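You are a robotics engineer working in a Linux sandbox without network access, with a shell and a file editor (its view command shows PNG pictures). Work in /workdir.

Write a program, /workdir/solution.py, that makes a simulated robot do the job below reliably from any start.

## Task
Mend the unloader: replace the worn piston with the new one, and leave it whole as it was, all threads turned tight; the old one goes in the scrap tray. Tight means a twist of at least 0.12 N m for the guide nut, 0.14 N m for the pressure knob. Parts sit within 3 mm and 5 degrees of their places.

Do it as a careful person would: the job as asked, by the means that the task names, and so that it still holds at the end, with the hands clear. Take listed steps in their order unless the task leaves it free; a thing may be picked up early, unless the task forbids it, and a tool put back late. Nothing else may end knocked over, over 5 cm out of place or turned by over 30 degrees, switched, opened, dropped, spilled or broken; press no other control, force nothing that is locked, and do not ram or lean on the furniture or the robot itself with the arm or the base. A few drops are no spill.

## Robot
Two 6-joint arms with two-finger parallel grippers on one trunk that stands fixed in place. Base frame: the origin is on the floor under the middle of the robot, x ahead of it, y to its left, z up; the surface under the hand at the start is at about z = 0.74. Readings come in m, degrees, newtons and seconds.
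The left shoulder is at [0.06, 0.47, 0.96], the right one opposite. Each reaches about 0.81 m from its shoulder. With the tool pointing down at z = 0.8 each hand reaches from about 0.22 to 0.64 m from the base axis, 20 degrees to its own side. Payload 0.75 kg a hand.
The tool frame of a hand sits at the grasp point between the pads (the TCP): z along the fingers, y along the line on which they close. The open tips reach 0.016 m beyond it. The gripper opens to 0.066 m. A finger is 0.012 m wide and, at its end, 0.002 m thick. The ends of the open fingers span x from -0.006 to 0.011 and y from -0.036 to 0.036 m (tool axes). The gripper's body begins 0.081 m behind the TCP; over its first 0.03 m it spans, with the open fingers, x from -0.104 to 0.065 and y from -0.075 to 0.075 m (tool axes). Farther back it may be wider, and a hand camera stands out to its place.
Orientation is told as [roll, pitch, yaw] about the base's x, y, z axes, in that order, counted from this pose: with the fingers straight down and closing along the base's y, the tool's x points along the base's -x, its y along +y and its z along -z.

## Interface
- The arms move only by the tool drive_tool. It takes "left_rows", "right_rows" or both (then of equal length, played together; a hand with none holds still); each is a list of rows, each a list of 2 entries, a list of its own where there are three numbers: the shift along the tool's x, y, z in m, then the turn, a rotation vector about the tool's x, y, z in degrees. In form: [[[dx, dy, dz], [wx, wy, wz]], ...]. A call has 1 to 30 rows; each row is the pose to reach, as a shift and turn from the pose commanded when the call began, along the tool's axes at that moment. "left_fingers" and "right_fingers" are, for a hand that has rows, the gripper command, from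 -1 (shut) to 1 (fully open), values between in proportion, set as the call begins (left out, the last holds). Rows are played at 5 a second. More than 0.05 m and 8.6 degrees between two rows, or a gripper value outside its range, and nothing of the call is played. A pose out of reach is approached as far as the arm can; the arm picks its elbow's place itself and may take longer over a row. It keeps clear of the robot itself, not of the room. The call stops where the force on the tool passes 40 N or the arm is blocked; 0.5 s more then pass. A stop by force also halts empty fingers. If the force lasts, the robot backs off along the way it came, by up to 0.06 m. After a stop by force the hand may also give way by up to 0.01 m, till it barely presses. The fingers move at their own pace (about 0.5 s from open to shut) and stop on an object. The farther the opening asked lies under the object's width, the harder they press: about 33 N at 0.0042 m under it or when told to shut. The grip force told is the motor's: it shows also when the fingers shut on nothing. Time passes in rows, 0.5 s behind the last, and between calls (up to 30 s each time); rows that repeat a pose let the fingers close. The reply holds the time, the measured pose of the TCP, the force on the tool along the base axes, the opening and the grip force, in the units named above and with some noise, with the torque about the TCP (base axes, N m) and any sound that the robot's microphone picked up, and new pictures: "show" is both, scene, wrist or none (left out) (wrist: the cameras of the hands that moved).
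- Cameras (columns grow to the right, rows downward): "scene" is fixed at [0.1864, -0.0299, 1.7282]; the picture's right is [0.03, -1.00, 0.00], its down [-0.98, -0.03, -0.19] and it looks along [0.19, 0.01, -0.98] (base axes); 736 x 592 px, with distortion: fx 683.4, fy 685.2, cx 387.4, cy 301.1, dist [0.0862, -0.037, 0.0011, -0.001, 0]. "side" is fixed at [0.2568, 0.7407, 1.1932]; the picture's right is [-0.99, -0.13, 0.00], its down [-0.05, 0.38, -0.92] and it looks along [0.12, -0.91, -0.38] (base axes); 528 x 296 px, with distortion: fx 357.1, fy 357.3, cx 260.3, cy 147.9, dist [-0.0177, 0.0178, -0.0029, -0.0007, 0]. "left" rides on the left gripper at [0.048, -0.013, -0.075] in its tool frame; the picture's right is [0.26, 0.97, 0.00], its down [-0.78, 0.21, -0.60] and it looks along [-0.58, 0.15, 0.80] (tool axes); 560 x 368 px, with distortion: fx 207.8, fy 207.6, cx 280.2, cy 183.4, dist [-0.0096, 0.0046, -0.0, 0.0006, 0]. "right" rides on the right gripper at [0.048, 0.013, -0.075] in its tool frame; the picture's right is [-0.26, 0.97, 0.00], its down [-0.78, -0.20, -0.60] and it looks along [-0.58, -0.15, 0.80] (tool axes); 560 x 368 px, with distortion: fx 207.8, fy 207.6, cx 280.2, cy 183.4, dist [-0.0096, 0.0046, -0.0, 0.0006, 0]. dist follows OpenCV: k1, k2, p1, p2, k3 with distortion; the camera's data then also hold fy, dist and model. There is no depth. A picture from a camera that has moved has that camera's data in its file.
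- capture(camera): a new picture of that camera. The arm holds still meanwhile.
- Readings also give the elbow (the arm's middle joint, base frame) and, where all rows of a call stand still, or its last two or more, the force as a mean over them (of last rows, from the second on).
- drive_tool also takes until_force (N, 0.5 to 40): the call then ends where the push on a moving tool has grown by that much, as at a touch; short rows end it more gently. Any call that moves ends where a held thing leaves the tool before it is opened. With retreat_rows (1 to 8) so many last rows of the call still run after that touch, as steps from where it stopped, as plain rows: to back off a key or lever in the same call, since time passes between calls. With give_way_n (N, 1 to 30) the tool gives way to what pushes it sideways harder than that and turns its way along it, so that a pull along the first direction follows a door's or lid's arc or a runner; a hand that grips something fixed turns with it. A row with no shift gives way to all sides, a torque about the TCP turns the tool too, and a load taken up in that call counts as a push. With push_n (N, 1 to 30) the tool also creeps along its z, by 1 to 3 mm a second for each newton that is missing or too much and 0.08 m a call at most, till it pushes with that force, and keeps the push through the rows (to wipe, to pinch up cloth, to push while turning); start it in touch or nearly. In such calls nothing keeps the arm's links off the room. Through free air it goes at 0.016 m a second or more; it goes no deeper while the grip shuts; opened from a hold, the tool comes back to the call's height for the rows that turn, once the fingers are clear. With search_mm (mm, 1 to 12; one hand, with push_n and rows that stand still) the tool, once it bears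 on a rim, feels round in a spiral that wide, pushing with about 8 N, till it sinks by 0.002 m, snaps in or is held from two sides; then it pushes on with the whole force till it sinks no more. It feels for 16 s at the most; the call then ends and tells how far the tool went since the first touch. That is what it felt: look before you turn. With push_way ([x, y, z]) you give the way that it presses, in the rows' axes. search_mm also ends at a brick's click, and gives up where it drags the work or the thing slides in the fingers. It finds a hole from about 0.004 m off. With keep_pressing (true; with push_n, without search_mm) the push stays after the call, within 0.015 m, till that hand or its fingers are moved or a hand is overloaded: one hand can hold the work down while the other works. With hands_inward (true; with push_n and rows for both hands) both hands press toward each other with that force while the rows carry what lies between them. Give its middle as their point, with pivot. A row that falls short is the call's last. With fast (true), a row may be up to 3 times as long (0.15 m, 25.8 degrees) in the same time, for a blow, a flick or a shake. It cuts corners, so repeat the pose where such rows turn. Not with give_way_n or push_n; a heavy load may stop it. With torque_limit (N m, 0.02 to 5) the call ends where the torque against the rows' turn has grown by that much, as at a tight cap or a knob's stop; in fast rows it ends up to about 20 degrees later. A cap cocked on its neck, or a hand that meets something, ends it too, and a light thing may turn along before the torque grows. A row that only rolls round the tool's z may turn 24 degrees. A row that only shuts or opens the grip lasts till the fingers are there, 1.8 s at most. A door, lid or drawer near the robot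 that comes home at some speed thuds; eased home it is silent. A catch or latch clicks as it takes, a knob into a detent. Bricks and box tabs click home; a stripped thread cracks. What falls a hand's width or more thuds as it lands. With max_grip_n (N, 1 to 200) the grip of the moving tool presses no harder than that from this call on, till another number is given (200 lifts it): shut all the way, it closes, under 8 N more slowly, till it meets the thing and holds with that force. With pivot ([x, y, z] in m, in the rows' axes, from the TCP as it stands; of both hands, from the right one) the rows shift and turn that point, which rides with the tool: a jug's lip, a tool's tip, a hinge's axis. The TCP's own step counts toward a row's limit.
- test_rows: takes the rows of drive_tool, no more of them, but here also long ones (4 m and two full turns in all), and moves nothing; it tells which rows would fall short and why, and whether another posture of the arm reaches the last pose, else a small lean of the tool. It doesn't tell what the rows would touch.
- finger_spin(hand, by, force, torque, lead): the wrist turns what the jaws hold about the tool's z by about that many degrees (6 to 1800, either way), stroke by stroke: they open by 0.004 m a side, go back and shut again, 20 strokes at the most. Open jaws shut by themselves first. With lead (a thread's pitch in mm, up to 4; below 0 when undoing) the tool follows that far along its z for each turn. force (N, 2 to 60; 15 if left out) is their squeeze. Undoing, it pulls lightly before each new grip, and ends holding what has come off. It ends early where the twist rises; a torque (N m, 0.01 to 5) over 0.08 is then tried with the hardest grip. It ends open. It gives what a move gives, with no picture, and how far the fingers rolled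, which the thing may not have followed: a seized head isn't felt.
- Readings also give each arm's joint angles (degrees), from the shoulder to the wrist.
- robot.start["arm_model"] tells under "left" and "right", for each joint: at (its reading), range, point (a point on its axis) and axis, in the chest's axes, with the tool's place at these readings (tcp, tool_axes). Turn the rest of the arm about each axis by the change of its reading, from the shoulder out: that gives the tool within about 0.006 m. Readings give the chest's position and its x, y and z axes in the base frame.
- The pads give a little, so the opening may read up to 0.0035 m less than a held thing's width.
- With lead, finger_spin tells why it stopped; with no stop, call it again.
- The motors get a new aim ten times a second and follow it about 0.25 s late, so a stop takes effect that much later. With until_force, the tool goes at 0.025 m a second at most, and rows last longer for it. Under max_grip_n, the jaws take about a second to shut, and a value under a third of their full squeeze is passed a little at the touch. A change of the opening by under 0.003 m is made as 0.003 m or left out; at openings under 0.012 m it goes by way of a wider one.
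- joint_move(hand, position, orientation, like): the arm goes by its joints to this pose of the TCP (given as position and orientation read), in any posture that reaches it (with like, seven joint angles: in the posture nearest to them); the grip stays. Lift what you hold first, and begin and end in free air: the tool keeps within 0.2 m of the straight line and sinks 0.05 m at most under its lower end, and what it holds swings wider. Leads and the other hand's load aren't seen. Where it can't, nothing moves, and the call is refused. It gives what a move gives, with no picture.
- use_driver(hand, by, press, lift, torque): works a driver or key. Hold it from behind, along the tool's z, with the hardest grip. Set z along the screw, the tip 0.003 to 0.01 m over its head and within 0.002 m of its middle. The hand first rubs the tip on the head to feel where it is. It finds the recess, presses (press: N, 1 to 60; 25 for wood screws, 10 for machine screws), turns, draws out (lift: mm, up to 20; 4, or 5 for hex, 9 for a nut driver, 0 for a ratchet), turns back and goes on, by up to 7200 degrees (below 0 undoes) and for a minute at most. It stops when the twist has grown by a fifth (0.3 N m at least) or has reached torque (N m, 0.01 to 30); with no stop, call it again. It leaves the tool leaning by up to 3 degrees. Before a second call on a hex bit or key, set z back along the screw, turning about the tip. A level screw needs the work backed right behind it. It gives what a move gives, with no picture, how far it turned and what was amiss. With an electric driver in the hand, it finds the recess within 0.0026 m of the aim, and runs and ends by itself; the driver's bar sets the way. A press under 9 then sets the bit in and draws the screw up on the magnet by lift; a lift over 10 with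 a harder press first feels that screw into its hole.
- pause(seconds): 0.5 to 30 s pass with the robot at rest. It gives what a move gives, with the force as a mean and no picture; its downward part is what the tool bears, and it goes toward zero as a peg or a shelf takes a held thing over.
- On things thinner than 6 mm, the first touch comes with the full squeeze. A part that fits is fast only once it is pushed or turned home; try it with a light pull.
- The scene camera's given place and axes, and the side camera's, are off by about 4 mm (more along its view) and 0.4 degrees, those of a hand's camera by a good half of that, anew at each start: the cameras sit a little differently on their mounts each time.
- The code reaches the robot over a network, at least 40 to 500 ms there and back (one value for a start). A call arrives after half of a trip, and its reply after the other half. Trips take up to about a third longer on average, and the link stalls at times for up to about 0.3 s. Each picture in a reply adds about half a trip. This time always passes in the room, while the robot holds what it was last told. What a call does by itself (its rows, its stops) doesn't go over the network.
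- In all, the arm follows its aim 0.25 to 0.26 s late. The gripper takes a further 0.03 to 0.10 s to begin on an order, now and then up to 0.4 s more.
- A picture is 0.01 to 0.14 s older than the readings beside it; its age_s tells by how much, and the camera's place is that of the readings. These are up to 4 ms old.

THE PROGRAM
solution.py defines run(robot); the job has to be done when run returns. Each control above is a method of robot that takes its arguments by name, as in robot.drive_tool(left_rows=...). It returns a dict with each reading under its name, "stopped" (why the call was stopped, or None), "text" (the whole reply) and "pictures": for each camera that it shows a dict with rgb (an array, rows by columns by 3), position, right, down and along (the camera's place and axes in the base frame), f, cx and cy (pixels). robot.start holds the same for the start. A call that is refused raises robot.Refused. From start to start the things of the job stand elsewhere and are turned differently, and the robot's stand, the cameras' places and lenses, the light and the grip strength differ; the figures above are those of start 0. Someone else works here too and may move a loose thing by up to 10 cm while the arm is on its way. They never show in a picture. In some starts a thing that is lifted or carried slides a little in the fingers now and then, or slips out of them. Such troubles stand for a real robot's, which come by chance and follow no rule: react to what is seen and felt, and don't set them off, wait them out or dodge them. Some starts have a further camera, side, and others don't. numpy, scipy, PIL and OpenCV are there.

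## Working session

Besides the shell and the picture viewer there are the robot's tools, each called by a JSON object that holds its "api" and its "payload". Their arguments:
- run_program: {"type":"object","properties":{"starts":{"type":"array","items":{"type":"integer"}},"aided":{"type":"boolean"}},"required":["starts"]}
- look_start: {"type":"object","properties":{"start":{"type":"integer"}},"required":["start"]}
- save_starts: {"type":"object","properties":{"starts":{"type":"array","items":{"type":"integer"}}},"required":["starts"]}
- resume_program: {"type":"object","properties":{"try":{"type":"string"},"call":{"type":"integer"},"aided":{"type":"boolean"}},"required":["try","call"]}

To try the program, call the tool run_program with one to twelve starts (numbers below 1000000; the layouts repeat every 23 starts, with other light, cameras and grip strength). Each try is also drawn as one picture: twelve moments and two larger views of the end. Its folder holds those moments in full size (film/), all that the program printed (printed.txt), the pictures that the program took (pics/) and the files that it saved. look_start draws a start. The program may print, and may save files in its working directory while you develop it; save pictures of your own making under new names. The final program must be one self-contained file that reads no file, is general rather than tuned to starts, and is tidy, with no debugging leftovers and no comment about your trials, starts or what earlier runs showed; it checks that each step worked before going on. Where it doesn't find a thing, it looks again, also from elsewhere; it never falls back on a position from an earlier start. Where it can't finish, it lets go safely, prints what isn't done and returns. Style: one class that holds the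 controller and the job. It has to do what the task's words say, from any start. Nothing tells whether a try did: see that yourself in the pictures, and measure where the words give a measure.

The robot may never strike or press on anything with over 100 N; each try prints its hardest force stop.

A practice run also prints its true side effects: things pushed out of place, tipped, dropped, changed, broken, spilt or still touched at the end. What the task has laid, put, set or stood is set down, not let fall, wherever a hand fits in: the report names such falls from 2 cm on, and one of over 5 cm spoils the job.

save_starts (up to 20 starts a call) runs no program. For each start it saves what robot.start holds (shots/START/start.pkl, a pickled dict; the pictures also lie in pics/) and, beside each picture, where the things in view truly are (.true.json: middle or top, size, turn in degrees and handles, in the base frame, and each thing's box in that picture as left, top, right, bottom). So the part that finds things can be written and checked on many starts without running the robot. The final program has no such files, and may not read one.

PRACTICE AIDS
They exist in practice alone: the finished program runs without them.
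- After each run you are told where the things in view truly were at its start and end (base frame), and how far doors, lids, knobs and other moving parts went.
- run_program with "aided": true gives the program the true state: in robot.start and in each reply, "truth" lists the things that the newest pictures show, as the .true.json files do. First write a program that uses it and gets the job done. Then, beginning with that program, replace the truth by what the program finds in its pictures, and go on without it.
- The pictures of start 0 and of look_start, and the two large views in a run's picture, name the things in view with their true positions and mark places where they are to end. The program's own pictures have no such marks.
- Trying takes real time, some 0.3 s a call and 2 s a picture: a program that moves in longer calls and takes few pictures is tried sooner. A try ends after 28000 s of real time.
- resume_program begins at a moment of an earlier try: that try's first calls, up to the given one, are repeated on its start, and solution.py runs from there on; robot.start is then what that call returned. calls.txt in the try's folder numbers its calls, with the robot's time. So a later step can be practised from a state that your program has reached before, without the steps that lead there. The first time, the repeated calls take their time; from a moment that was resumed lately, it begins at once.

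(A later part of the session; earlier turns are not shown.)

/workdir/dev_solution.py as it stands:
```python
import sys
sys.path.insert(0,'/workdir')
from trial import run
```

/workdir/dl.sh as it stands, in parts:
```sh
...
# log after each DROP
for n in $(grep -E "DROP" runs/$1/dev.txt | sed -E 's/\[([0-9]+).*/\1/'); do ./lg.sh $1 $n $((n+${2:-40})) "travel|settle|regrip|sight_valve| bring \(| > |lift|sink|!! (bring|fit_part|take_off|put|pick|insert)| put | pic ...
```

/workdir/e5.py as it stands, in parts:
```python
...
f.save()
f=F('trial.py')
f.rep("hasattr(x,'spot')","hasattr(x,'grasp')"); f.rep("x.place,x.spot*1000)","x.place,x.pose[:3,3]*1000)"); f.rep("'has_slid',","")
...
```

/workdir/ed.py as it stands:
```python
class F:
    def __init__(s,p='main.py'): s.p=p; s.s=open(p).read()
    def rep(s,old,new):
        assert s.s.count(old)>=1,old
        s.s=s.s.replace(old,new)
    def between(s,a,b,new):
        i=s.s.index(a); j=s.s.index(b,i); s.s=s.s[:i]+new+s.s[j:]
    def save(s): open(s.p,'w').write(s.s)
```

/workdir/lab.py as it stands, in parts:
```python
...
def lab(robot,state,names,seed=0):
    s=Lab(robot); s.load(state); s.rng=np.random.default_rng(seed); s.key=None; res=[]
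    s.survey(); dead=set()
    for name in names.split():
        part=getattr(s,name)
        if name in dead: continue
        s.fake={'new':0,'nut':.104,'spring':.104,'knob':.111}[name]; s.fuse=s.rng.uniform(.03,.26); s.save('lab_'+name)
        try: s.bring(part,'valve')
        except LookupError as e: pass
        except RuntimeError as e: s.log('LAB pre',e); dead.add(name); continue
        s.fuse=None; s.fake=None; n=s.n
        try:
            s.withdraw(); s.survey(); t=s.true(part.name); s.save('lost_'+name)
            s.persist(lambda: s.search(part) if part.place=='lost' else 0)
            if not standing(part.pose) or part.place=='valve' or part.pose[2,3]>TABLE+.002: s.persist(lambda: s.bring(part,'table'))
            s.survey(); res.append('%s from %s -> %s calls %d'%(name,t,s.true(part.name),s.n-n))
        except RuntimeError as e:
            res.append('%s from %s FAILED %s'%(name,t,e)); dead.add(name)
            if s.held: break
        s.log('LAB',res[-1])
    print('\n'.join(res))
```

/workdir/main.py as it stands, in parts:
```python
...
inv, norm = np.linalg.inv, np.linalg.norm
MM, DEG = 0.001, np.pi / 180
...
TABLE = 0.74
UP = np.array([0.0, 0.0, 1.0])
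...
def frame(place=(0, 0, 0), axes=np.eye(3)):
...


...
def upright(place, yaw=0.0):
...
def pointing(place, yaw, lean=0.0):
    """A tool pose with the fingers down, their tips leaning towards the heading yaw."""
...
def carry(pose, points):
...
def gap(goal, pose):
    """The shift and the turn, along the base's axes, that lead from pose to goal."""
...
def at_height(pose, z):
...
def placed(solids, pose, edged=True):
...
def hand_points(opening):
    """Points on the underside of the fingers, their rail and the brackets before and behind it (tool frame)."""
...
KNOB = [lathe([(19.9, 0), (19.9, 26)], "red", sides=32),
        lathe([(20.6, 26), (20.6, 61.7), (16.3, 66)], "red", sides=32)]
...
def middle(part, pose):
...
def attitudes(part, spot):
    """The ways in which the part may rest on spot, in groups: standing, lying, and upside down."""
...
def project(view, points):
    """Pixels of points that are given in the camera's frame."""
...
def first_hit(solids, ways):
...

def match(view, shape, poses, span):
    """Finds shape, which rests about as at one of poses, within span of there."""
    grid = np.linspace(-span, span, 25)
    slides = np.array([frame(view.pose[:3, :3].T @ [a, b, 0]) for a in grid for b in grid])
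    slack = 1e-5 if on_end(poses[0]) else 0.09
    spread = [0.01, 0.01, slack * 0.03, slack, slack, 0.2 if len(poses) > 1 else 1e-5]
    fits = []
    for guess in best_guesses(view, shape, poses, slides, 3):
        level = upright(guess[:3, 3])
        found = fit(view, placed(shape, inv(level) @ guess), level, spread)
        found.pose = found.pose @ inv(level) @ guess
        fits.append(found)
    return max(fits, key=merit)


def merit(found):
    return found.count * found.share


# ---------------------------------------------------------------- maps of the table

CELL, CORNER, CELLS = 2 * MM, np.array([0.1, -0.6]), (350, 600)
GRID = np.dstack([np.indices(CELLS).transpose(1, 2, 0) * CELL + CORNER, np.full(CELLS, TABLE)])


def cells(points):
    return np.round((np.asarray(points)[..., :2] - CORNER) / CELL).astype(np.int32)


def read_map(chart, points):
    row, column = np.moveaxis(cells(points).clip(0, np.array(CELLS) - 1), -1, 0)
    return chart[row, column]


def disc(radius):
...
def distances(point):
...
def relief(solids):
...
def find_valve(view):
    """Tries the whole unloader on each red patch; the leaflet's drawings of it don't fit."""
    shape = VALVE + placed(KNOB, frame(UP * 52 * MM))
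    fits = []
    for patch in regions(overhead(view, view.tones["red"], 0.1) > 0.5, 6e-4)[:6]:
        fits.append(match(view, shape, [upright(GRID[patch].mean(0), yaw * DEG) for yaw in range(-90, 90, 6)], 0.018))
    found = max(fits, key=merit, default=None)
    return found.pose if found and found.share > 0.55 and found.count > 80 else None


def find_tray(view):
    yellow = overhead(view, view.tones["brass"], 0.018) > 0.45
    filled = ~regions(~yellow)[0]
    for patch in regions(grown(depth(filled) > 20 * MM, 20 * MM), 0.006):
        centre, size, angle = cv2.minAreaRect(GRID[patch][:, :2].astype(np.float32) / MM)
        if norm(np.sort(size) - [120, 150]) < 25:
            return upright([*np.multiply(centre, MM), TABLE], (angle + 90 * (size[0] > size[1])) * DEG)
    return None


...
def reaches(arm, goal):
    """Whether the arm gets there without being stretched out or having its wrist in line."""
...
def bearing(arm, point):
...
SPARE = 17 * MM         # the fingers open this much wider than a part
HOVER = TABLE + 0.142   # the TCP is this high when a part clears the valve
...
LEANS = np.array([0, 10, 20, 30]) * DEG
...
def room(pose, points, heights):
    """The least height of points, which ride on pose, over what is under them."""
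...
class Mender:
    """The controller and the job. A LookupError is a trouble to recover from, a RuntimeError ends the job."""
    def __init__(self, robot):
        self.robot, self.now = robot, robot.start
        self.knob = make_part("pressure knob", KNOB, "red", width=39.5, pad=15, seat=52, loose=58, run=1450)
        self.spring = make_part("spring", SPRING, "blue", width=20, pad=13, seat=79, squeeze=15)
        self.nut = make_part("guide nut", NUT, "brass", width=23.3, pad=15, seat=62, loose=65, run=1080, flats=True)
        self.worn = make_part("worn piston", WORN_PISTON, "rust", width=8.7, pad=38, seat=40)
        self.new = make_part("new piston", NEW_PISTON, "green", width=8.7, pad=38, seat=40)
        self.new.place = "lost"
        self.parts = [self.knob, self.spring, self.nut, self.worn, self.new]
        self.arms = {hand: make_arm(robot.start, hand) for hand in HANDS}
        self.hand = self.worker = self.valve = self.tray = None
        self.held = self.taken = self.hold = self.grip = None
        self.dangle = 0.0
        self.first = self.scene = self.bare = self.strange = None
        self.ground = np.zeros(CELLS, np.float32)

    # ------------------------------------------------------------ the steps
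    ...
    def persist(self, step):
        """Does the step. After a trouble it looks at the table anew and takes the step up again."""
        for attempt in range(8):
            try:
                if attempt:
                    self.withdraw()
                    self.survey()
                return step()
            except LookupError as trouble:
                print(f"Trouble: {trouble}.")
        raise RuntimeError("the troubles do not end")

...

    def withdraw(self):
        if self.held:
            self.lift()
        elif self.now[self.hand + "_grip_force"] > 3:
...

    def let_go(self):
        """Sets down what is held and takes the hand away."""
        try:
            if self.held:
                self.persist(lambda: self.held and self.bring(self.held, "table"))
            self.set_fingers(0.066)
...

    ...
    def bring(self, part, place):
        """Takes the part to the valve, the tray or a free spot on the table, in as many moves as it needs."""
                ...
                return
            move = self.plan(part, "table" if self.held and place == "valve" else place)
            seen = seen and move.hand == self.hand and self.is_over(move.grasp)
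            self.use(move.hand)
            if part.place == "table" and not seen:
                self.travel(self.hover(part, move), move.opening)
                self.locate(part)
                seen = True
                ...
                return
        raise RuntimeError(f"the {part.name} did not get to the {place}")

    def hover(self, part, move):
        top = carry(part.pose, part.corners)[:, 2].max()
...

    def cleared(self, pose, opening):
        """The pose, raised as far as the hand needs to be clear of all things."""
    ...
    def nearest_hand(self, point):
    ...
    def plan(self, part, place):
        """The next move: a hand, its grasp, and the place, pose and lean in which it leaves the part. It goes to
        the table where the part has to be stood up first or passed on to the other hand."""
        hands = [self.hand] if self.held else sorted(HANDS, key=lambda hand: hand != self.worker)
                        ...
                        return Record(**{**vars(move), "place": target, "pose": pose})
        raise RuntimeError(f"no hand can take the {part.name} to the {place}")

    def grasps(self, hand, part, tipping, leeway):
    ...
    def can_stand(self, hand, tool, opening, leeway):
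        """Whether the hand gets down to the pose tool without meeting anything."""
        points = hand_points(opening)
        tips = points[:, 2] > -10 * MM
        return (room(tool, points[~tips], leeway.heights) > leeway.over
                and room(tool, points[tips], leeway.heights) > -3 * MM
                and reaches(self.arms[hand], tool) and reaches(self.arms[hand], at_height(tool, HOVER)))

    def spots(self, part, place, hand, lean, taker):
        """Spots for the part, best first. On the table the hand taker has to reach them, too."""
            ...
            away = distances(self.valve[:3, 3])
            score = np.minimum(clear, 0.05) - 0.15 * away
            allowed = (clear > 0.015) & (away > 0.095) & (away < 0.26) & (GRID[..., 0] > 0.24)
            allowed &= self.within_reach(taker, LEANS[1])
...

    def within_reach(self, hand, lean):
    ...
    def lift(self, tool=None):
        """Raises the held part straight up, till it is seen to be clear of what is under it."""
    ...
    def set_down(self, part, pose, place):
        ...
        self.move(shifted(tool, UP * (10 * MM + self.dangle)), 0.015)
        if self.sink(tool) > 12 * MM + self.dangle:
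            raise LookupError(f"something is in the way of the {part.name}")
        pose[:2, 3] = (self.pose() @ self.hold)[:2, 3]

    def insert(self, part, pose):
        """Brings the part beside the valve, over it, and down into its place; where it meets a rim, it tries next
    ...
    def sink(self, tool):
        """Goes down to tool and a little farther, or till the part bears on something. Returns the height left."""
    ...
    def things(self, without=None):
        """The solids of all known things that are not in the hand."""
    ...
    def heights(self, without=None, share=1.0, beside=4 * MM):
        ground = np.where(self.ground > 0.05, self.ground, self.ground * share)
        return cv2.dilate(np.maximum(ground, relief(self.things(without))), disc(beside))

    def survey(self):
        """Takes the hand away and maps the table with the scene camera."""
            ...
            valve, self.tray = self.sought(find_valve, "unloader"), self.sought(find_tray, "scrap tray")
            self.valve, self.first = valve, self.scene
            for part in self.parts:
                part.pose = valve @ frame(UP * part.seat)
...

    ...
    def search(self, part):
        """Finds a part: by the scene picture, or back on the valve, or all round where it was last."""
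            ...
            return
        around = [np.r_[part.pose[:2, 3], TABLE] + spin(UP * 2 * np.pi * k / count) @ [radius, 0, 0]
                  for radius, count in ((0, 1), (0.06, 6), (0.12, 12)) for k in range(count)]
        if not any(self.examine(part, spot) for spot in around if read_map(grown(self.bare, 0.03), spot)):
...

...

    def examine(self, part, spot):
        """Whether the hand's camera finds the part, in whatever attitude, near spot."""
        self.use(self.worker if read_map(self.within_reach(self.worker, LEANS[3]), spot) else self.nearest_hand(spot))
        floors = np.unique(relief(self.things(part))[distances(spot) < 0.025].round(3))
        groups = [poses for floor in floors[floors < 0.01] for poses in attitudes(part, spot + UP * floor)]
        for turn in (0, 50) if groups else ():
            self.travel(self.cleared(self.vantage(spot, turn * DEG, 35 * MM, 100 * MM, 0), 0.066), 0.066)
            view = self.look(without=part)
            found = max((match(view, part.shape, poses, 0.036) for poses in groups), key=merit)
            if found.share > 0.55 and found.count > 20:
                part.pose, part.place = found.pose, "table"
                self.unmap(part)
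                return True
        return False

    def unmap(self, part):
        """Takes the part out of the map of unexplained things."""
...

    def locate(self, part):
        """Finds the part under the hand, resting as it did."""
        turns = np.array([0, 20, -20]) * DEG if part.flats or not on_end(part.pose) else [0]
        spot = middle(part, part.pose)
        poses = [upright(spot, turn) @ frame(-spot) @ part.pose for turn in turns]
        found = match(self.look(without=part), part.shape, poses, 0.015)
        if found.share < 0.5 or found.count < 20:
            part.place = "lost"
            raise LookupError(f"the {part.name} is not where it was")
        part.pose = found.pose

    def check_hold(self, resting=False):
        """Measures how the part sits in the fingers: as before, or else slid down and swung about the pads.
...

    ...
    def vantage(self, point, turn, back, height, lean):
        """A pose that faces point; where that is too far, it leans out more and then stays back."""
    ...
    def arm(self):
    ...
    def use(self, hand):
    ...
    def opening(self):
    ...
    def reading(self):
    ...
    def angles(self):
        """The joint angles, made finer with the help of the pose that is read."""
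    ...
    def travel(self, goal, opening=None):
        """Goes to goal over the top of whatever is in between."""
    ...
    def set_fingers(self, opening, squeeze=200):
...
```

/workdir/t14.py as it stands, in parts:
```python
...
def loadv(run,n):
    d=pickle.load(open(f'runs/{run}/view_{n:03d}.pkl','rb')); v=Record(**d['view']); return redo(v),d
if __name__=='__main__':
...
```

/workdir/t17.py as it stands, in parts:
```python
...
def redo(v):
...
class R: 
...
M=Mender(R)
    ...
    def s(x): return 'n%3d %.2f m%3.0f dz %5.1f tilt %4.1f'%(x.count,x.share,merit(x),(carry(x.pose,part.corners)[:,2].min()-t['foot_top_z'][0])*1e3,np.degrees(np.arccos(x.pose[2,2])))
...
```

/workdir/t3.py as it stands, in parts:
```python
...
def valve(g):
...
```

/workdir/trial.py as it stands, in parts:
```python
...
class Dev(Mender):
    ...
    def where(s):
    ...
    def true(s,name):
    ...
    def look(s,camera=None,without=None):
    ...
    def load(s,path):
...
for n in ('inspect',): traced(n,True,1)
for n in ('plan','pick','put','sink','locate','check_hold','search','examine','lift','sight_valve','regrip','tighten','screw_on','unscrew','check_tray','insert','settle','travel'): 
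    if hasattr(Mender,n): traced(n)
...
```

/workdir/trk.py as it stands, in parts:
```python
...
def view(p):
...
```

```bash
cd /workdir && cat > e9.py <<'EOF'
from ed import F
f=F()
f.rep('''def match(view, shape, poses, span):
    """Finds shape, which rests about as at one of poses, within span of there."""''','''def matches(view, shape, poses, span):
    """Fits of shape, which rests about as at one of poses, within span of there."""''')
f.rep('''        fits.append(found)
    return max(fits, key=merit)


def merit(found):
    return found.count * found.share
''','''        fits.append(found)
    return fits


def merit(found):
    return found.count * found.share


def tinted(view, part, pose):
    """Whether the part's colour shows at pose."""
    own = placed([s for s in part.shape if s.tone == part.tone], inv(view.pose) @ pose)
    points = np.concatenate([s.corners + k * (s.corners.mean(0) - s.corners) for s in own for k in (0.1, 0.3)])
    pixels = project(view, points[first_hit(own + view.cover, points) < len(own)])
    values = map_coordinates(view.tones[part.tone], pixels.T[::-1], order=1)
    return (values > 0.08).sum() > 0.15 * len(points)


def recognise(view, part, groups, span):
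    """The part's pose, if it shows within span of one of the poses in groups."""
    fits = [found for poses in groups for found in matches(view, part.shape, poses, span)
            if found.share > 0.5 and found.count > 20 and tinted(view, part, found.pose)]
    return max(fits, key=merit).pose if fits else None
''')
f.rep('''        fits.append(match(view, shape, [upright(GRID[patch].mean(0), yaw * DEG) for yaw in range(-90, 90, 6)], 0.018))''',
'''        fits += matches(view, shape, [upright(GRID[patch].mean(0), yaw * DEG) for yaw in range(-90, 90, 6)], 0.018)''')
f.between('    def examine(self','    def unmap(','''    def examine(self, part, spot):
        """Whether the hand's camera finds the part, in whatever attitude, near spot."""
        self.use(self.worker if read_map(self.within_reach(self.worker, LEANS[3]), spot) else self.nearest_hand(spot))
        floors = np.unique(relief(self.things(part))[distances(spot) < 0.025].round(3))
        groups = [poses for floor in floors[floors < 0.01] for poses in attitudes(part, spot + UP * floor)]
        for turn, back in ((0, 35), (50, 0)) if groups else ():
            self.travel(self.cleared(self.vantage(spot, turn * DEG, back * MM, 100 * MM, 0), 0.066), 0.066)
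            pose = recognise(self.look(without=part), part, groups, 0.036)
            if pose is not None and read_map(relief(self.things(part)), middle(part, pose)) < 0.01:
                part.pose, part.place = pose, "table"
                self.unmap(part)
                return True
        return False

''')
f.between('''        found = match(self.look(without=part), part.shape, poses, 0.015)''','    def check_hold(','''        pose = recognise(self.look(without=part), part, [poses], 0.015)
        if pose is None:
            part.place = "lost"
            raise LookupError(f"the {part.name} is not where it was")
        part.pose = pose

''')
f.save()
EOF
python e9.py; cat > t28.py <<'EOF'
# re-run recognise on old locate / examine views
from t17 import *
def frac(view,part,pose):
    own = placed([s for s in part.shape if s.tone == part.tone], inv(view.pose) @ pose)
    points = np.concatenate([s.corners + k * (s.corners.mean(0) - s.corners) for s in own for k in (0.1, 0.3)])
    pixels = project(view, points[first_hit(own + view.cover, points) < len(own)])
    values = map_coordinates(view.tones[part.tone], pixels.T[::-1], order=1)
    return (values > 0.08).sum()/len(points)
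import re
for run in sorted(glob.glob(sys.argv[1])):
  L=open(run+'/dev.txt').read().split('\n')
  for l in L:
    m=re.match(r'\[(\d+) \d+s\]\s+(locate \(1\)|examine \(\d+\) = True) est \[([^]]*)\]',l)
    if not m: continue
    n=int(m[1]); d=pickle.load(open(f'{run}/view_{n:03d}.pkl','rb')); v=redo(Record(**d['view']))
    est=np.array([float(x) for x in m[3].split()])*MM+d['valve'][:3,3]
    if m[2][0]=='l': c=min([p for p in d['parts'] if p[1]=='table'],key=lambda p:norm(p[2][:3,3]-est))
    else: c=[p for p in d['parts'] if p[1]=='lost'][-1]
    part=[p for p in M.parts if p.name==c[0]][0]
    spot=np.r_[(middle(part,c[2]) if m[2][0]=='l' else est)[:2],TABLE]
    out=[]
    for poses in attitudes(part,spot):
        fs=matches(v,part.shape,poses,.015 if m[2][0]=='l' else .036); x=max(fs,key=merit)
        out.append('n%3d %.2f m%3.0f t%.2f'%(x.count,x.share,merit(x),frac(v,part,x.pose)))
    t=[t for t in d['truth'] if 'centre' in t and part.name in t['name']]
    print(run[5:].replace('start',''),n,m[2][:3],part.name[:6],'tilt',t[0]['tilt'] if t else None,' | '.join(out))
EOF
python t28.py 'runs/02[3-8]*'
```

```text
023_3 15 exa new pi tilt 0 n 75 0.84 m 63 t0.39 | n 36 0.41 m 15 t0.00
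023_3 315 exa worn p tilt 0 n 46 0.94 m 43 t0.57 | n  0 0.00 m  0 t0.00
023_3 322 exa worn p tilt 0 n 42 0.91 m 38 t0.57 | n  0 0.00 m  0 t0.00
023_5 15 exa new pi tilt 0 n 80 0.85 m 68 t0.48 | n 36 0.43 m 15 t0.00
023_5 339 exa worn p tilt 0 n 39 0.91 m 35 t0.58 | n  2 0.18 m  0 t0.00Traceback (most recent call last):
  File "/workdir/t28.py", line 11, in <module>
    L=open(run+'/dev.txt').read().split('\n')
      ~~~~^^^^^^^^^^^^^^^^
FileNotFoundError: [Errno 2] No such file or directory: 'runs/024_start3/dev.txt'
```

```bash
cd /workdir && sed -i "s/^for run in sorted(glob.glob(sys.argv\[1\])):/for run in [f[:-8] for f in sorted(glob.glob(sys.argv[1]+'\/dev.txt'))]:/; s/(locate \\\\(1\\\\)|/(locate \\\\(1\\\\)[^e]*|/; s/= True) est/= True )est/" t28.py && grep -n "re.match" t28.py && python t28.py 'runs/0[23]*' 2>&1 | tail -70
```

```text
13:    m=re.match(r'\[(\d+) \d+s\]\s+(locate \(1\)[^e]*|examine \(\d+\) = True )est \[([^]]*)\]',l)
022_3 23 loc new pi tilt 0 n 58 0.63 m 37 t0.22 | n 20 0.24 m  5 t0.15
022_3 39 loc new pi tilt 0 n 63 0.66 m 42 t0.27 | n 27 0.28 m  8 t0.16
022_3 57 loc new pi tilt 0 n 66 0.72 m 47 t0.25 | n 20 0.25 m  5 t0.15
022_3 67 loc new pi tilt 0 n 75 0.80 m 60 t0.27 | n 21 0.28 m  6 t0.17
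022_5 15 loc new pi tilt 0 n106 0.85 m 90 t0.42 | n 40 0.41 m 16 t0.15
022_5 30 loc new pi tilt 0 n 66 0.71 m 47 t0.29 | n 32 0.30 m  9 t0.00
022_5 47 loc new pi tilt 0 n 67 0.71 m 47 t0.31 | n 39 0.40 m 16 t0.22
022_5 55 loc new pi tilt 0 n 80 0.81 m 65 t0.31 | n 22 0.31 m  7 t0.17
022_8 16 loc new pi tilt 0 n 99 0.70 m 69 t0.34 | n 35 0.32 m 11 t0.16
022_8 32 loc new pi tilt 0 n 79 0.71 m 56 t0.35 | n 40 0.43 m 17 t0.15
022_8 50 loc new pi tilt 0 n 45 0.54 m 24 t0.27 | n 18 0.30 m  5 t0.15
022_8 70 loc new pi tilt 0 n 55 0.62 m 34 t0.25 | n 22 0.21 m  5 t0.25
023_3 15 exa new pi tilt 0 n 75 0.84 m 63 t0.39 | n 36 0.41 m 15 t0.00
023_3 140 loc new pi tilt 0 n 88 0.83 m 73 t0.33 | n 35 0.37 m 13 t0.21
023_3 162 loc guide  tilt 0 n 99 0.92 m 91 t1.00 | n 54 0.53 m 29 t0.98 | n 61 0.58 m 35 t1.00
023_3 225 loc spring tilt 0 n 72 0.97 m 70 t1.00 | n 42 0.58 m 24 t1.00
023_3 246 loc pressu tilt 0 n135 0.95 m128 t1.00 | n 47 0.32 m 15 t0.88 | n 80 0.54 m 44 t1.00
023_3 315 exa worn p tilt 0 n 46 0.94 m 43 t0.57 | n  0 0.00 m  0 t0.00
023_3 322 exa worn p tilt 0 n 42 0.91 m 38 t0.57 | n  0 0.00 m  0 t0.00
023_3 324 loc worn p tilt 0 n 51 0.89 m 46 t0.58 | n  0 0.00 m  0 t0.00
023_5 15 exa new pi tilt 0 n 80 0.85 m 68 t0.48 | n 36 0.43 m 15 t0.00
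023_5 150 loc new pi tilt 0 n102 0.78 m 80 t0.39 | n 39 0.39 m 15 t0.19
023_5 179 loc guide  tilt 0 n103 0.95 m 98 t0.99 | n 54 0.53 m 29 t0.95 | n 78 0.74 m 57 t0.99
023_5 242 loc spring tilt 0 n 64 0.91 m 59 t1.00 | n 34 0.45 m 15 t0.94
023_5 264 loc pressu tilt 0 n117 0.90 m105 t1.00 | n 47 0.30 m 14 t0.80 | n 76 0.56 m 43 t1.00
023_5 339 exa worn p tilt 0 n 39 0.91 m 35 t0.58 | n  2 0.18 m  0 t0.00
023_5 341 loc worn p tilt 0 n 31 0.72 m 22 t0.67 | n  0 0.00 m  0 t0.00
026_1 16 exa new pi tilt 0 n 69 0.78 m 54 t0.43 | n 28 0.42 m 12 t0.43
026_1 131 loc new pi tilt 0 n 49 0.52 m 25 t0.32 | n 27 0.25 m  7 t0.00
026_1 157 loc guide  tilt 0 n 98 0.92 m 90 t0.97 | n 54 0.54 m 29 t0.98 | n 69 0.64 m 44 t1.00
026_1 176 exa guide  tilt 90 n 29 0.41 m 12 t0.94 | n 55 0.89 m 49 t1.00 | n 25 0.35 m  9 t0.96
026_1 179 loc guide  tilt 90 n 40 0.39 m 16 t0.98 | n 80 0.91 m 73 t1.00 | n 40 0.39 m 16 t0.98
026_1 193 loc guide  tilt 90 n 40 0.38 m 15 t0.96 | n 85 0.97 m 82 t1.00 | n 37 0.36 m 13 t0.99
026_1 205 loc guide  tilt 90 n 39 0.38 m 15 t0.98 | n 81 0.91 m 74 t1.00 | n 37 0.36 m 13 t0.98
026_1 218 loc guide  tilt 90 n 37 0.36 m 13 t0.98 | n 81 0.93 m 75 t1.00 | n 38 0.37 m 14 t0.98
026_1 231 loc guide  tilt 90 n 42 0.40 m 17 t0.96 | n 85 0.97 m 82 t1.00 | n 35 0.34 m 12 t0.98
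026_1 243 loc guide  tilt 90 n 39 0.38 m 15 t0.98 | n 81 0.95 m 77 t1.00 | n 34 0.33 m 11 t0.99
026_1 257 loc guide  tilt 90 n 35 0.34 m 12 t0.98 | n 80 0.90 m 72 t1.00 | n 35 0.34 m 12 t0.98
026_1 269 loc guide  tilt 90 n 39 0.38 m 15 t0.98 | n 81 0.93 m 75 t1.00 | n 35 0.34 m 12 t0.98
026_7 15 exa new pi tilt 0 n 68 0.78 m 53 t0.43 | n 30 0.37 m 11 t0.02
026_7 124 loc new pi tilt 0 n 53 0.57 m 30 t0.30 | n 34 0.31 m 11 t0.00
026_7 149 loc guide  tilt 0 n100 0.93 m 93 t0.99 | n 53 0.52 m 28 t0.97 | n 75 0.71 m 53 t1.00
026_7 164 exa guide  tilt 90 n 24 0.35 m  8 t0.97 | n 55 0.85 m 47 t1.00 | n 28 0.41 m 11 t0.96
028_1 16 exa new pi tilt 0 n 69 0.78 m 53 t0.46 | n 30 0.45 m 13 t0.44
028_1 123 loc new pi tilt 0 n 55 0.57 m 32 t0.30 | n 24 0.23 m  5 t0.00
028_1 142 loc new pi tilt 0 n 60 0.66 m 40 t0.26 | n 36 0.31 m 11 t0.00
028_1 156 exa new pi tilt 90 n 25 0.29 m  7 t0.02 | n 37 0.59 m 22 t0.69
028_7 15 exa new pi tilt 0 n 67 0.76 m 51 t0.40 | n 35 0.42 m 15 t0.02
028_7 135 exa guide  tilt 0 n 35 0.81 m 28 t0.70 | n 20 0.62 m 12 t0.85 | n 30 0.67 m 20 t0.66
029_1 16 exa new pi tilt 0 n 69 0.80 m 55 t0.45 | n 37 0.45 m 17 t0.00
029_7 15 exa new pi tilt 0 n 73 0.83 m 61 t0.41 | n 43 0.52 m 22 t0.03
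031_1 126 loc guide  tilt 0 n 98 0.91 m 89 t0.96 | n 58 0.57 m 33 t0.95 | n 73 0.68 m 50 t0.98
031_1 409 loc spring tilt 0 n 65 0.94 m 61 t0.95 | n 34 0.46 m 16 t0.96
031_1 447 exa guide  tilt 180 n  9 0.12 m  1 t0.00 | n  9 0.14 m  1 t0.00 | n 11 0.14 m  2 t0.00
031_1 450 loc spring tilt 90 n 30 0.32 m  9 t0.94 | n 72 0.78 m 56 t1.00
031_1 469 loc spring tilt 90 n 31 0.48 m 15 t0.98 | n 58 0.73 m 43 t1.00
031_1 488 loc pressu tilt 0 n117 0.89 m104 t1.00 | n 36 0.22 m  8 t0.80 | n 71 0.52 m 37 t1.00
031_1 505 exa guide  tilt 180 n  7 0.11 m  1 t0.00 | n  8 0.12 m  1 t0.00 | n  8 0.12 m  1 t0.00
031_1 508 loc pressu tilt 90 n 33 0.25 m  8 t0.95 | n157 0.98 m154 t1.00 | n 30 0.21 m  6 t0.95
031_1 539 loc new pi tilt 0 n 61 0.63 m 38 t0.31 | n 29 0.27 m  8 t0.00
031_1 582 exa new pi tilt 95 n 20 0.77 m 15 t0.00 | n 31 0.35 m 11 t0.00
031_1 608 exa new pi tilt 95 n  0 0.00 m  0 t0.00 | n 11 0.37 m  4 t0.00
031_1 611 loc new pi tilt 95 n 10 0.14 m  1 t0.00 | n 28 0.45 m 13 t0.00
031_1 620 exa new pi tilt 95 n 23 0.26 m  6 t0.53 | n 22 0.69 m 15 t0.00
031_1 623 loc spring tilt 180 n 46 0.68 m 31 t0.98 | n 34 0.49 m 17 t1.00
031_1 666 exa guide  tilt 180 n 14 0.21 m  3 t0.00 | n 15 0.24 m  4 t0.00 | n 12 0.18 m  2 t0.00
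031_1 669 loc spring tilt 180 n 67 0.85 m 57 t1.00 | n 56 0.74 m 41 t0.99
031_1 694 loc pressu tilt 0 n107 0.79 m 84 t1.00 | n 42 0.26 m 11 t0.80 | n 68 0.48 m 33 t1.00
031_1 709 exa guide  tilt 180 n  4 0.06 m  0 t0.00 | n  6 0.12 m  1 t0.00 | n  7 0.11 m  1 t0.00
031_1 712 loc pressu tilt 89 n 37 0.28 m 10 t0.95 | n109 0.70 m 77 t1.00 | n 42 0.30 m 13 t0.97
```

```bash
cd /workdir && cat > e10.py <<'EOF'
from ed import F
f=F()
f.rep("(values > 0.08).sum() > 0.15 * len(points)","(values > 0.08).sum() > 0.1 * len(points)")
f.rep("if found.share > 0.5 and found.count > 20 and tinted","if found.share > 0.45 and found.count > 20 and tinted")
f.between('    def locate(self','    def check_hold(','''    def locate(self, part):
        """Finds the part under the hand, where it was left."""
        spot = middle(part, part.pose)
        spot[2] = carry(part.pose, part.corners)[:, 2].min()
        pose = recognise(self.look(without=part), part, attitudes(part, spot), 0.015)
        if pose is None:
            part.place = "lost"
            raise LookupError(f"the {part.name} is not where it was")
        part.pose = pose

''')
# persist: look for all lost parts
f.rep('''                    self.withdraw()
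                    self.survey()
                return step()''','''                    self.recover()
                return step()''')
f.between('    def withdraw(self','    def let_go(','''    def recover(self):
        """Frees the hand, maps the table anew and finds what has been lost."""
        if self.held:
            self.lift()
            self.bring(self.held, "table")
        elif self.now[self.hand + "_grip_force"] > 3:
            self.set_fingers(self.opening() + SPARE)
        self.survey()
        for part in self.parts:
            if part.place == "lost":
                self.search(part)

''')
f.rep('''        """Does the step. After a trouble it looks at the table anew and takes the step up again."""''','''        """Does the step, and takes it up again after each trouble."""''')
f.rep('''                self.persist(lambda: self.held and self.bring(self.held, "table"))''','''                self.bring(self.held, "table")''')
f.rep('''        self.survey()
        self.worker = self.nearest_hand(self.valve[:3, 3])
        self.search(self.new)
''','''        self.survey()
        if self.new.place == "lost":
            self.search(self.new)
''')
f.rep('''            self.valve, self.first = valve, self.scene
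''','''            self.valve, self.first, self.worker = valve, self.scene, self.nearest_hand(valve[:3, 3])
''')
f.rep('''            move = self.plan(part, "table" if self.held and place == "valve" else place)
''','''            move = self.plan(part, "table" if self.held and place == "valve" else place)
            if move is None and not self.held and self.make_room(middle(part, part.pose), part):
                continue
            if move is None:
                break
''')
f.rep('''        raise RuntimeError(f"the {part.name} did not get to the {place}")
''','''        raise RuntimeError(f"there is no way to bring the {part.name} to the {place}")

    def make_room(self, spot, part):
        """Moves another part away from spot, if one is near. Returns whether it did."""
        self.shunned = np.maximum(self.shunned, np.clip(0.12 - distances(spot), 0, None))
        others = [other for other in self.parts if other.place == "table" and other is not part]
        for other in sorted(others, key=lambda other: norm(other.pose[:3, 3] - spot)):
            if norm(other.pose[:3, 3] - spot) < 0.11 and not other.moved and self.plan(other, "table"):
                other.moved = True
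                self.bring(other, "table")
                return True
        return False
''')
f.rep('''        raise RuntimeError(f"no hand can take the {part.name} to the {place}")
''','''        return None
''')
f.rep('''        """The next move: a hand, its grasp, and the place, pose and lean in which it leaves the part. It goes to
        the table where the part has to be stood up first or passed on to the other hand."""''','''        """The next move, if there is one: a hand, its grasp, and the place, pose and lean in which it leaves the
        part. It goes to the table where the part has to be stood up first or passed on to the other hand."""''')
f.save()
EOF
python e10.py; grep -n "missed" main.py
```

```text
178:                  place="valve", pose=None, turned=run * DEG, missed=0)
1072:        part.pose, part.place, part.turned, part.missed, self.held = move.pose, move.place, 0.0, 0, None
1200:        part.missed += 1
1201:        if self.over_valve(part.pose) and self.knob.place != "valve" and part.missed % 2:
1207:            raise (LookupError if part.missed < 3 else RuntimeError)(f"the {part.name} is not to be found")
1314:        """Adds a view of the valve to the arm's calibration. Returns by how much the model had missed it."""
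```

```bash
cd /workdir && cat > e11.py <<'EOF'
from ed import F
f=F()
f.rep('''        self.shunned = np.maximum(self.shunned, np.clip(0.12 - distances(spot), 0, None))
''','''        self.shun(spot, 0.13)
''')
f.rep(''' < 0.11 and not other.moved and self.plan(other, "table"):
                other.moved = True
''',''' < 0.11 and self.plan(other, "table"):
''')
f.rep('''    def hover(self, part, move):''','''    def shun(self, spot, radius):
        """From now on, parts are set down within radius of spot only for want of a better place."""
        self.shunned = np.maximum(self.shunned, 0.15 * (1 - distances(spot) / radius))

    def hover(self, part, move):''')
f.rep('''        self.ground = np.zeros(CELLS, np.float32)
''','''        self.ground, self.shunned = np.zeros((2, *CELLS), np.float32)
''')
f.rep('''            score = np.minimum(clear, 0.05) - 0.15 * away
''','''            score = np.minimum(clear, 0.05) - 0.15 * away - 0.1 * (0.38 - GRID[..., 0]).clip(0) - self.shunned
''')
f.rep('''        if self.sink(tool) > 12 * MM + self.dangle:
''','''        if self.sink(tool) > 12 * MM + self.dangle:
            self.shun(pose[:3, 3], 0.06)
''')
f.rep('''            return
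        around = [''','''            return
        if spots and self.make_room(spots[0], part):
            raise LookupError(f"the {part.name} may have been hidden")
        around = [''')
f.rep("LookupError if part.missed < 3 else","LookupError if part.missed < 2 else")
f.rep('''        ground = np.where(self.ground > 0.05, self.ground, self.ground * share)
        return cv2.dilate(np.maximum(ground, relief(self.things(without))), disc(beside))
''','''        """A map of what the hand has to clear. As long as a part is lost, it may be on top of the valve."""
        ground, things = np.where(self.ground > 0.05, self.ground, self.ground * share), self.things(without)
        if self.valve is not None and any(part.place == "lost" for part in self.parts):
            things += placed(KNOB, self.valve @ frame(UP * self.knob.loose))
        return cv2.dilate(np.maximum(ground, relief(things)), disc(beside))
''')
f.save()
EOF
python e11.py; cat > solution.py <<'EOF'
import sys,pickle
sys.path.insert(0,'/workdir')
from main import *
def run(robot):
    M=Mender(robot); M.hand='left'; arm=M.arm; arm.aim=M.angles(); start=M.reading(); out=[]
    for y in (-0.1,0.05,0.2,0.35):
      for lean in (0,25,48,-42):
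        for turn in (-70,0,70):
            rows=[];poses=[]
            for x in (0.36,0.33,0.30,0.28,0.26,0.24,0.22,0.20):
                p=np.array([x,y,TABLE+.022]); T=pointing(p,bearing(arm,p)+turn*DEG,lean*DEG)
                if not reaches(arm,T): continue
                poses.append(T)
            if not poses: continue
            seq=[at_height(poses[0],HOVER)]+poses
            g=[gap(inv(start)@T,np.eye(4)) for T in seq]
            try: r=robot.test_rows(left_rows=[[s[:3].tolist(),np.degrees(s[3:]).tolist()] for s in g]); t=r['text']
            except robot.Refused as e: t='REF '+str(e)
            out.append((y,lean,turn,poses,t))
    pickle.dump(out,open('probe.pkl','wb'))
EOF
```

```text
(no output)
```

{"api": "run_program", "payload": {"starts": [1], "aided": true}}

```text
start 1: the program ran to its end; ended at 5 s after 38 calls; force stops 0; side effects: none; picture: runs/033_start1/film.png
truly, at the start (base frame, m): new piston middle [0.401, 0.036, 0.772], turned 138.0 degrees; pressure knob middle [0.44, 0.13, 0.825], turned -90.0 degrees; scrap tray top [0.414, 0.326, 0.744], turned -60.0 degrees; piston collar middle [0.38, -0.035, 0.747], turned -90.0 degrees; brush strip middle [0.41, -0.212, 0.758], turned 0.0 degrees; scrap tray middle [0.414, 0.326, 0.753], turned -60.0 degrees; brush strip middle [0.41, -0.262, 0.758], turned 0.0 degrees; leaflet middle [0.648, 0.09, 0.873], turned -89.0 degrees; brush strip middle [0.41, -0.312, 0.758], turned 0.0 degrees; brush strip middle [0.41, -0.362, 0.758], turned 0.0 degrees
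truly, at the end (base frame, m): new piston middle [0.401, 0.036, 0.772], turned 138.0 degrees; pressure knob middle [0.44, 0.13, 0.825], turned -90.0 degrees; scrap tray top [0.414, 0.326, 0.744], turned -60.0 degrees; piston collar middle [0.38, -0.035, 0.747], turned -90.0 degrees; brush strip middle [0.41, -0.212, 0.758], turned 0.0 degrees; scrap tray middle [0.414, 0.326, 0.753], turned -60.0 degrees; brush strip middle [0.41, -0.262, 0.758], turned 0.0 degrees; leaflet middle [0.648, 0.09, 0.873], turned -89.0 degrees; brush strip middle [0.41, -0.312, 0.758], turned 0.0 degrees; brush strip middle [0.41, -0.362, 0.758], turned 0.0 degrees
```

```bash
cd /workdir && cat > t29.py <<'EOF'
import pickle,re
from main import *
np.set_printoptions(precision=3,suppress=True)
out=pickle.load(open('runs/033_start1/probe.pkl','rb'))
print(out[0][4][:300]); 
for y,lean,turn,poses,t in out:
    bad=[int(a) for a in re.findall(r'row (\d+): [^;]*body',t)]
    other=set(re.findall(r'row \d+: ([^;]*)',t))
    if bad and min(bad)>=2:
        T=poses[min(bad)-2]; print(y,lean,turn,'first x %.2f'%T[0,3],'w10',carry(T,-UP*.1),'w17',carry(T,-UP*.17),'handmin x %.3f'%carry(T,hand_points(.04))[:,0].min())
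    else: print(y,lean,turn,'xs %.2f..%.2f'%(poses[0][0,3],poses[-1][0,3]),bad,other)
EOF
python t29.py
```

```text
left hand would fall short: row 1, 2, 3 (row 1: the arm would meet the other arm; short by 0.207 m and 56.0 degrees; no clear posture reaches the last pose from here)
-0.1 0 -70 xs 0.22..0.20 [] {'the arm would meet the other arm'}
-0.1 0 0 xs 0.22..0.20 [] {'the arm would meet the other arm'}
-0.1 0 70 xs 0.22..0.20 [] {'the arm would meet the other arm'}
-0.1 25 -70 xs 0.28..0.20 [] {'the arm would meet the other arm'}
-0.1 25 0 xs 0.36..0.20 [] {'the arm would meet the other arm'}
-0.1 25 70 xs 0.28..0.20 [] {'the arm would meet the other arm'}
-0.1 48 -70 xs 0.26..0.20 [] {'the arm would meet the other arm'}
-0.1 48 70 first x 0.26 w10 [ 0.186 -0.099  0.829] w17 [ 0.134 -0.099  0.876] handmin x 0.157
0.05 0 -70 xs 0.36..0.20 [] {'the arm would meet the other arm'}
0.05 0 0 xs 0.36..0.20 [] {'the arm would meet the other arm'}
0.05 0 70 xs 0.36..0.20 [] {'the arm would meet the other arm'}
0.05 25 -70 first x 0.20 w10 [0.233 0.076 0.853] w17 [0.256 0.095 0.916] handmin x 0.142
0.05 25 70 xs 0.36..0.20 [] {'the arm would meet the other arm'}
0.05 48 -70 xs 0.36..0.20 [] set()
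0.05 48 70 first x 0.30 w10 [0.227 0.037 0.829] w17 [0.175 0.029 0.876] handmin x 0.194
0.05 -42 -70 xs 0.36..0.20 [] {'the arm would meet the other arm'}
0.05 -42 0 xs 0.20..0.20 [] {'the arm would meet the other arm'}
0.05 -42 70 xs 0.36..0.20 [] set()
0.2 0 -70 first x 0.22 w10 [0.22  0.2   0.862] w17 [0.22  0.2   0.932] handmin x 0.132
0.2 0 0 first x 0.22 w10 [0.22  0.2   0.862] w17 [0.22  0.2   0.932] handmin x 0.144
0.2 0 70 first x 0.22 w10 [0.22  0.2   0.862] w17 [0.22  0.2   0.932] handmin x 0.151
0.2 25 -70 first x 0.20 w10 [0.229 0.231 0.853] w17 [0.249 0.253 0.916] handmin x 0.144
0.2 25 70 first x 0.24 w10 [0.199 0.19  0.853] w17 [0.17  0.183 0.916] handmin x 0.143
0.2 48 -70 first x 0.20 w10 [0.25  0.255 0.829] w17 [0.286 0.293 0.876] handmin x 0.172
0.2 48 70 first x 0.30 w10 [0.231 0.173 0.829] w17 [0.183 0.153 0.876] handmin x 0.194
0.2 -42 -70 first x 0.26 w10 [0.223 0.144 0.836] w17 [0.197 0.105 0.888] handmin x 0.157
0.2 -42 0 first x 0.20 w10 [0.231 0.141 0.836] w17 [0.252 0.099 0.888] handmin x 0.148
0.2 -42 70 xs 0.36..0.20 [] set()
0.35 0 -70 xs 0.36..0.26 [] set()
0.35 0 0 xs 0.36..0.26 [] set()
0.35 0 70 xs 0.36..0.26 [] set()
0.35 25 -70 first x 0.22 w10 [0.232 0.39  0.853] w17 [0.241 0.419 0.916] handmin x 0.151
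0.35 25 70 first x 0.24 w10 [0.206 0.325 0.853] w17 [0.182 0.307 0.916] handmin x 0.149
0.35 48 -70 xs 0.36..0.28 [] set()
0.35 48 70 first x 0.28 w10 [0.224 0.301 0.829] w17 [0.185 0.267 0.876] handmin x 0.179
0.35 -42 -70 first x 0.24 w10 [0.224 0.285 0.836] w17 [0.213 0.239 0.888] handmin x 0.152
0.35 -42 0 first x 0.20 w10 [0.251 0.306 0.836] w17 [0.286 0.276 0.888] handmin x 0.172
0.35 -42 70 xs 0.36..0.20 [] set()
```

```bash
cd /workdir && cat > e12.py <<'EOF'
from ed import F
f=F()
f.rep('''        """Whether the hand gets down to the pose tool without meeting anything."""
        points = hand_points(opening)
        tips = points[:, 2] > -10 * MM
        return (room(tool, points[~tips], leeway.heights) > leeway.over
''','''        """Whether the hand gets down to the pose tool without meeting anything, the robot's trunk included."""
        points = hand_points(opening)
        tips = points[:, 2] > -10 * MM
        return (carry(tool, points)[:, 0].min() > 0.155 and carry(tool, -UP * 0.17)[0] > 0.24
                and room(tool, points[~tips], leeway.heights) > leeway.over
''')
f.save()
f=F('trial.py')
f.rep("for n in ('plan','pick',","for n in ('make_room','plan','pick',")
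f.save()
f=F('lab.py')
f.rep('''            s.withdraw(); s.survey(); t=s.true(part.name); s.save('lost_'+name)
            s.persist(lambda: s.search(part) if part.place=='lost' else 0)
''','''            s.set_fingers(.04) if not s.held else s.lift(); s.survey(); t=s.true(part.name); s.save('lost_'+name)
            s.persist(lambda: s.search(part) if part.place=='lost' else 0)
''')
f.save()
EOF
python e12.py; cp dev_solution.py solution.py
```

```text
(no output)
```

{"api": "run_program", "payload": {"starts": [101], "aided": true}}

```text
start 101: the program ran to its end; ended at 625 s after 308 calls; force stops 0; side effects: none; picture: runs/034_start101/film.png
truly, at the start (base frame, m): new piston middle [0.298, -0.027, 0.772], turned 83.0 degrees; pressure knob middle [0.44, -0.07, 0.825], turned -90.0 degrees; scrap tray top [0.365, 0.103, 0.744], turned -87.0 degrees; scrap tray middle [0.365, 0.103, 0.753], turned -87.0 degrees; piston collar middle [0.38, -0.235, 0.747], turned -90.0 degrees; leaflet middle [0.635, -0.19, 0.873], turned -84.0 degrees; brush strip middle [0.41, -0.412, 0.758], turned 0.0 degrees; brush strip middle [0.41, -0.462, 0.758], turned 0.0 degrees
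truly, at the end (base frame, m): new piston middle [0.44, -0.07, 0.812], turned 69.0 degrees; pressure knob middle [0.44, -0.07, 0.825], turned 106.0 degrees; worn piston middle [0.349, 0.067, 0.776], turned -75.0 degrees; scrap tray top [0.365, 0.103, 0.744], turned -87.0 degrees; brush strip middle [0.41, -0.412, 0.758], turned 0.0 degrees; brush strip middle [0.41, -0.462, 0.758], turned 0.0 degrees; brush strip middle [0.41, -0.512, 0.758], turned 0.0 degrees; brush strip middle [0.41, -0.562, 0.758], turned 0.0 degrees; piston collar middle [0.38, -0.235, 0.747], turned -90.0 degrees; scrap tray middle [0.365, 0.103, 0.753], turned -87.0 degrees
Trouble: the spring is not where it was.
The unloader is mended.
```

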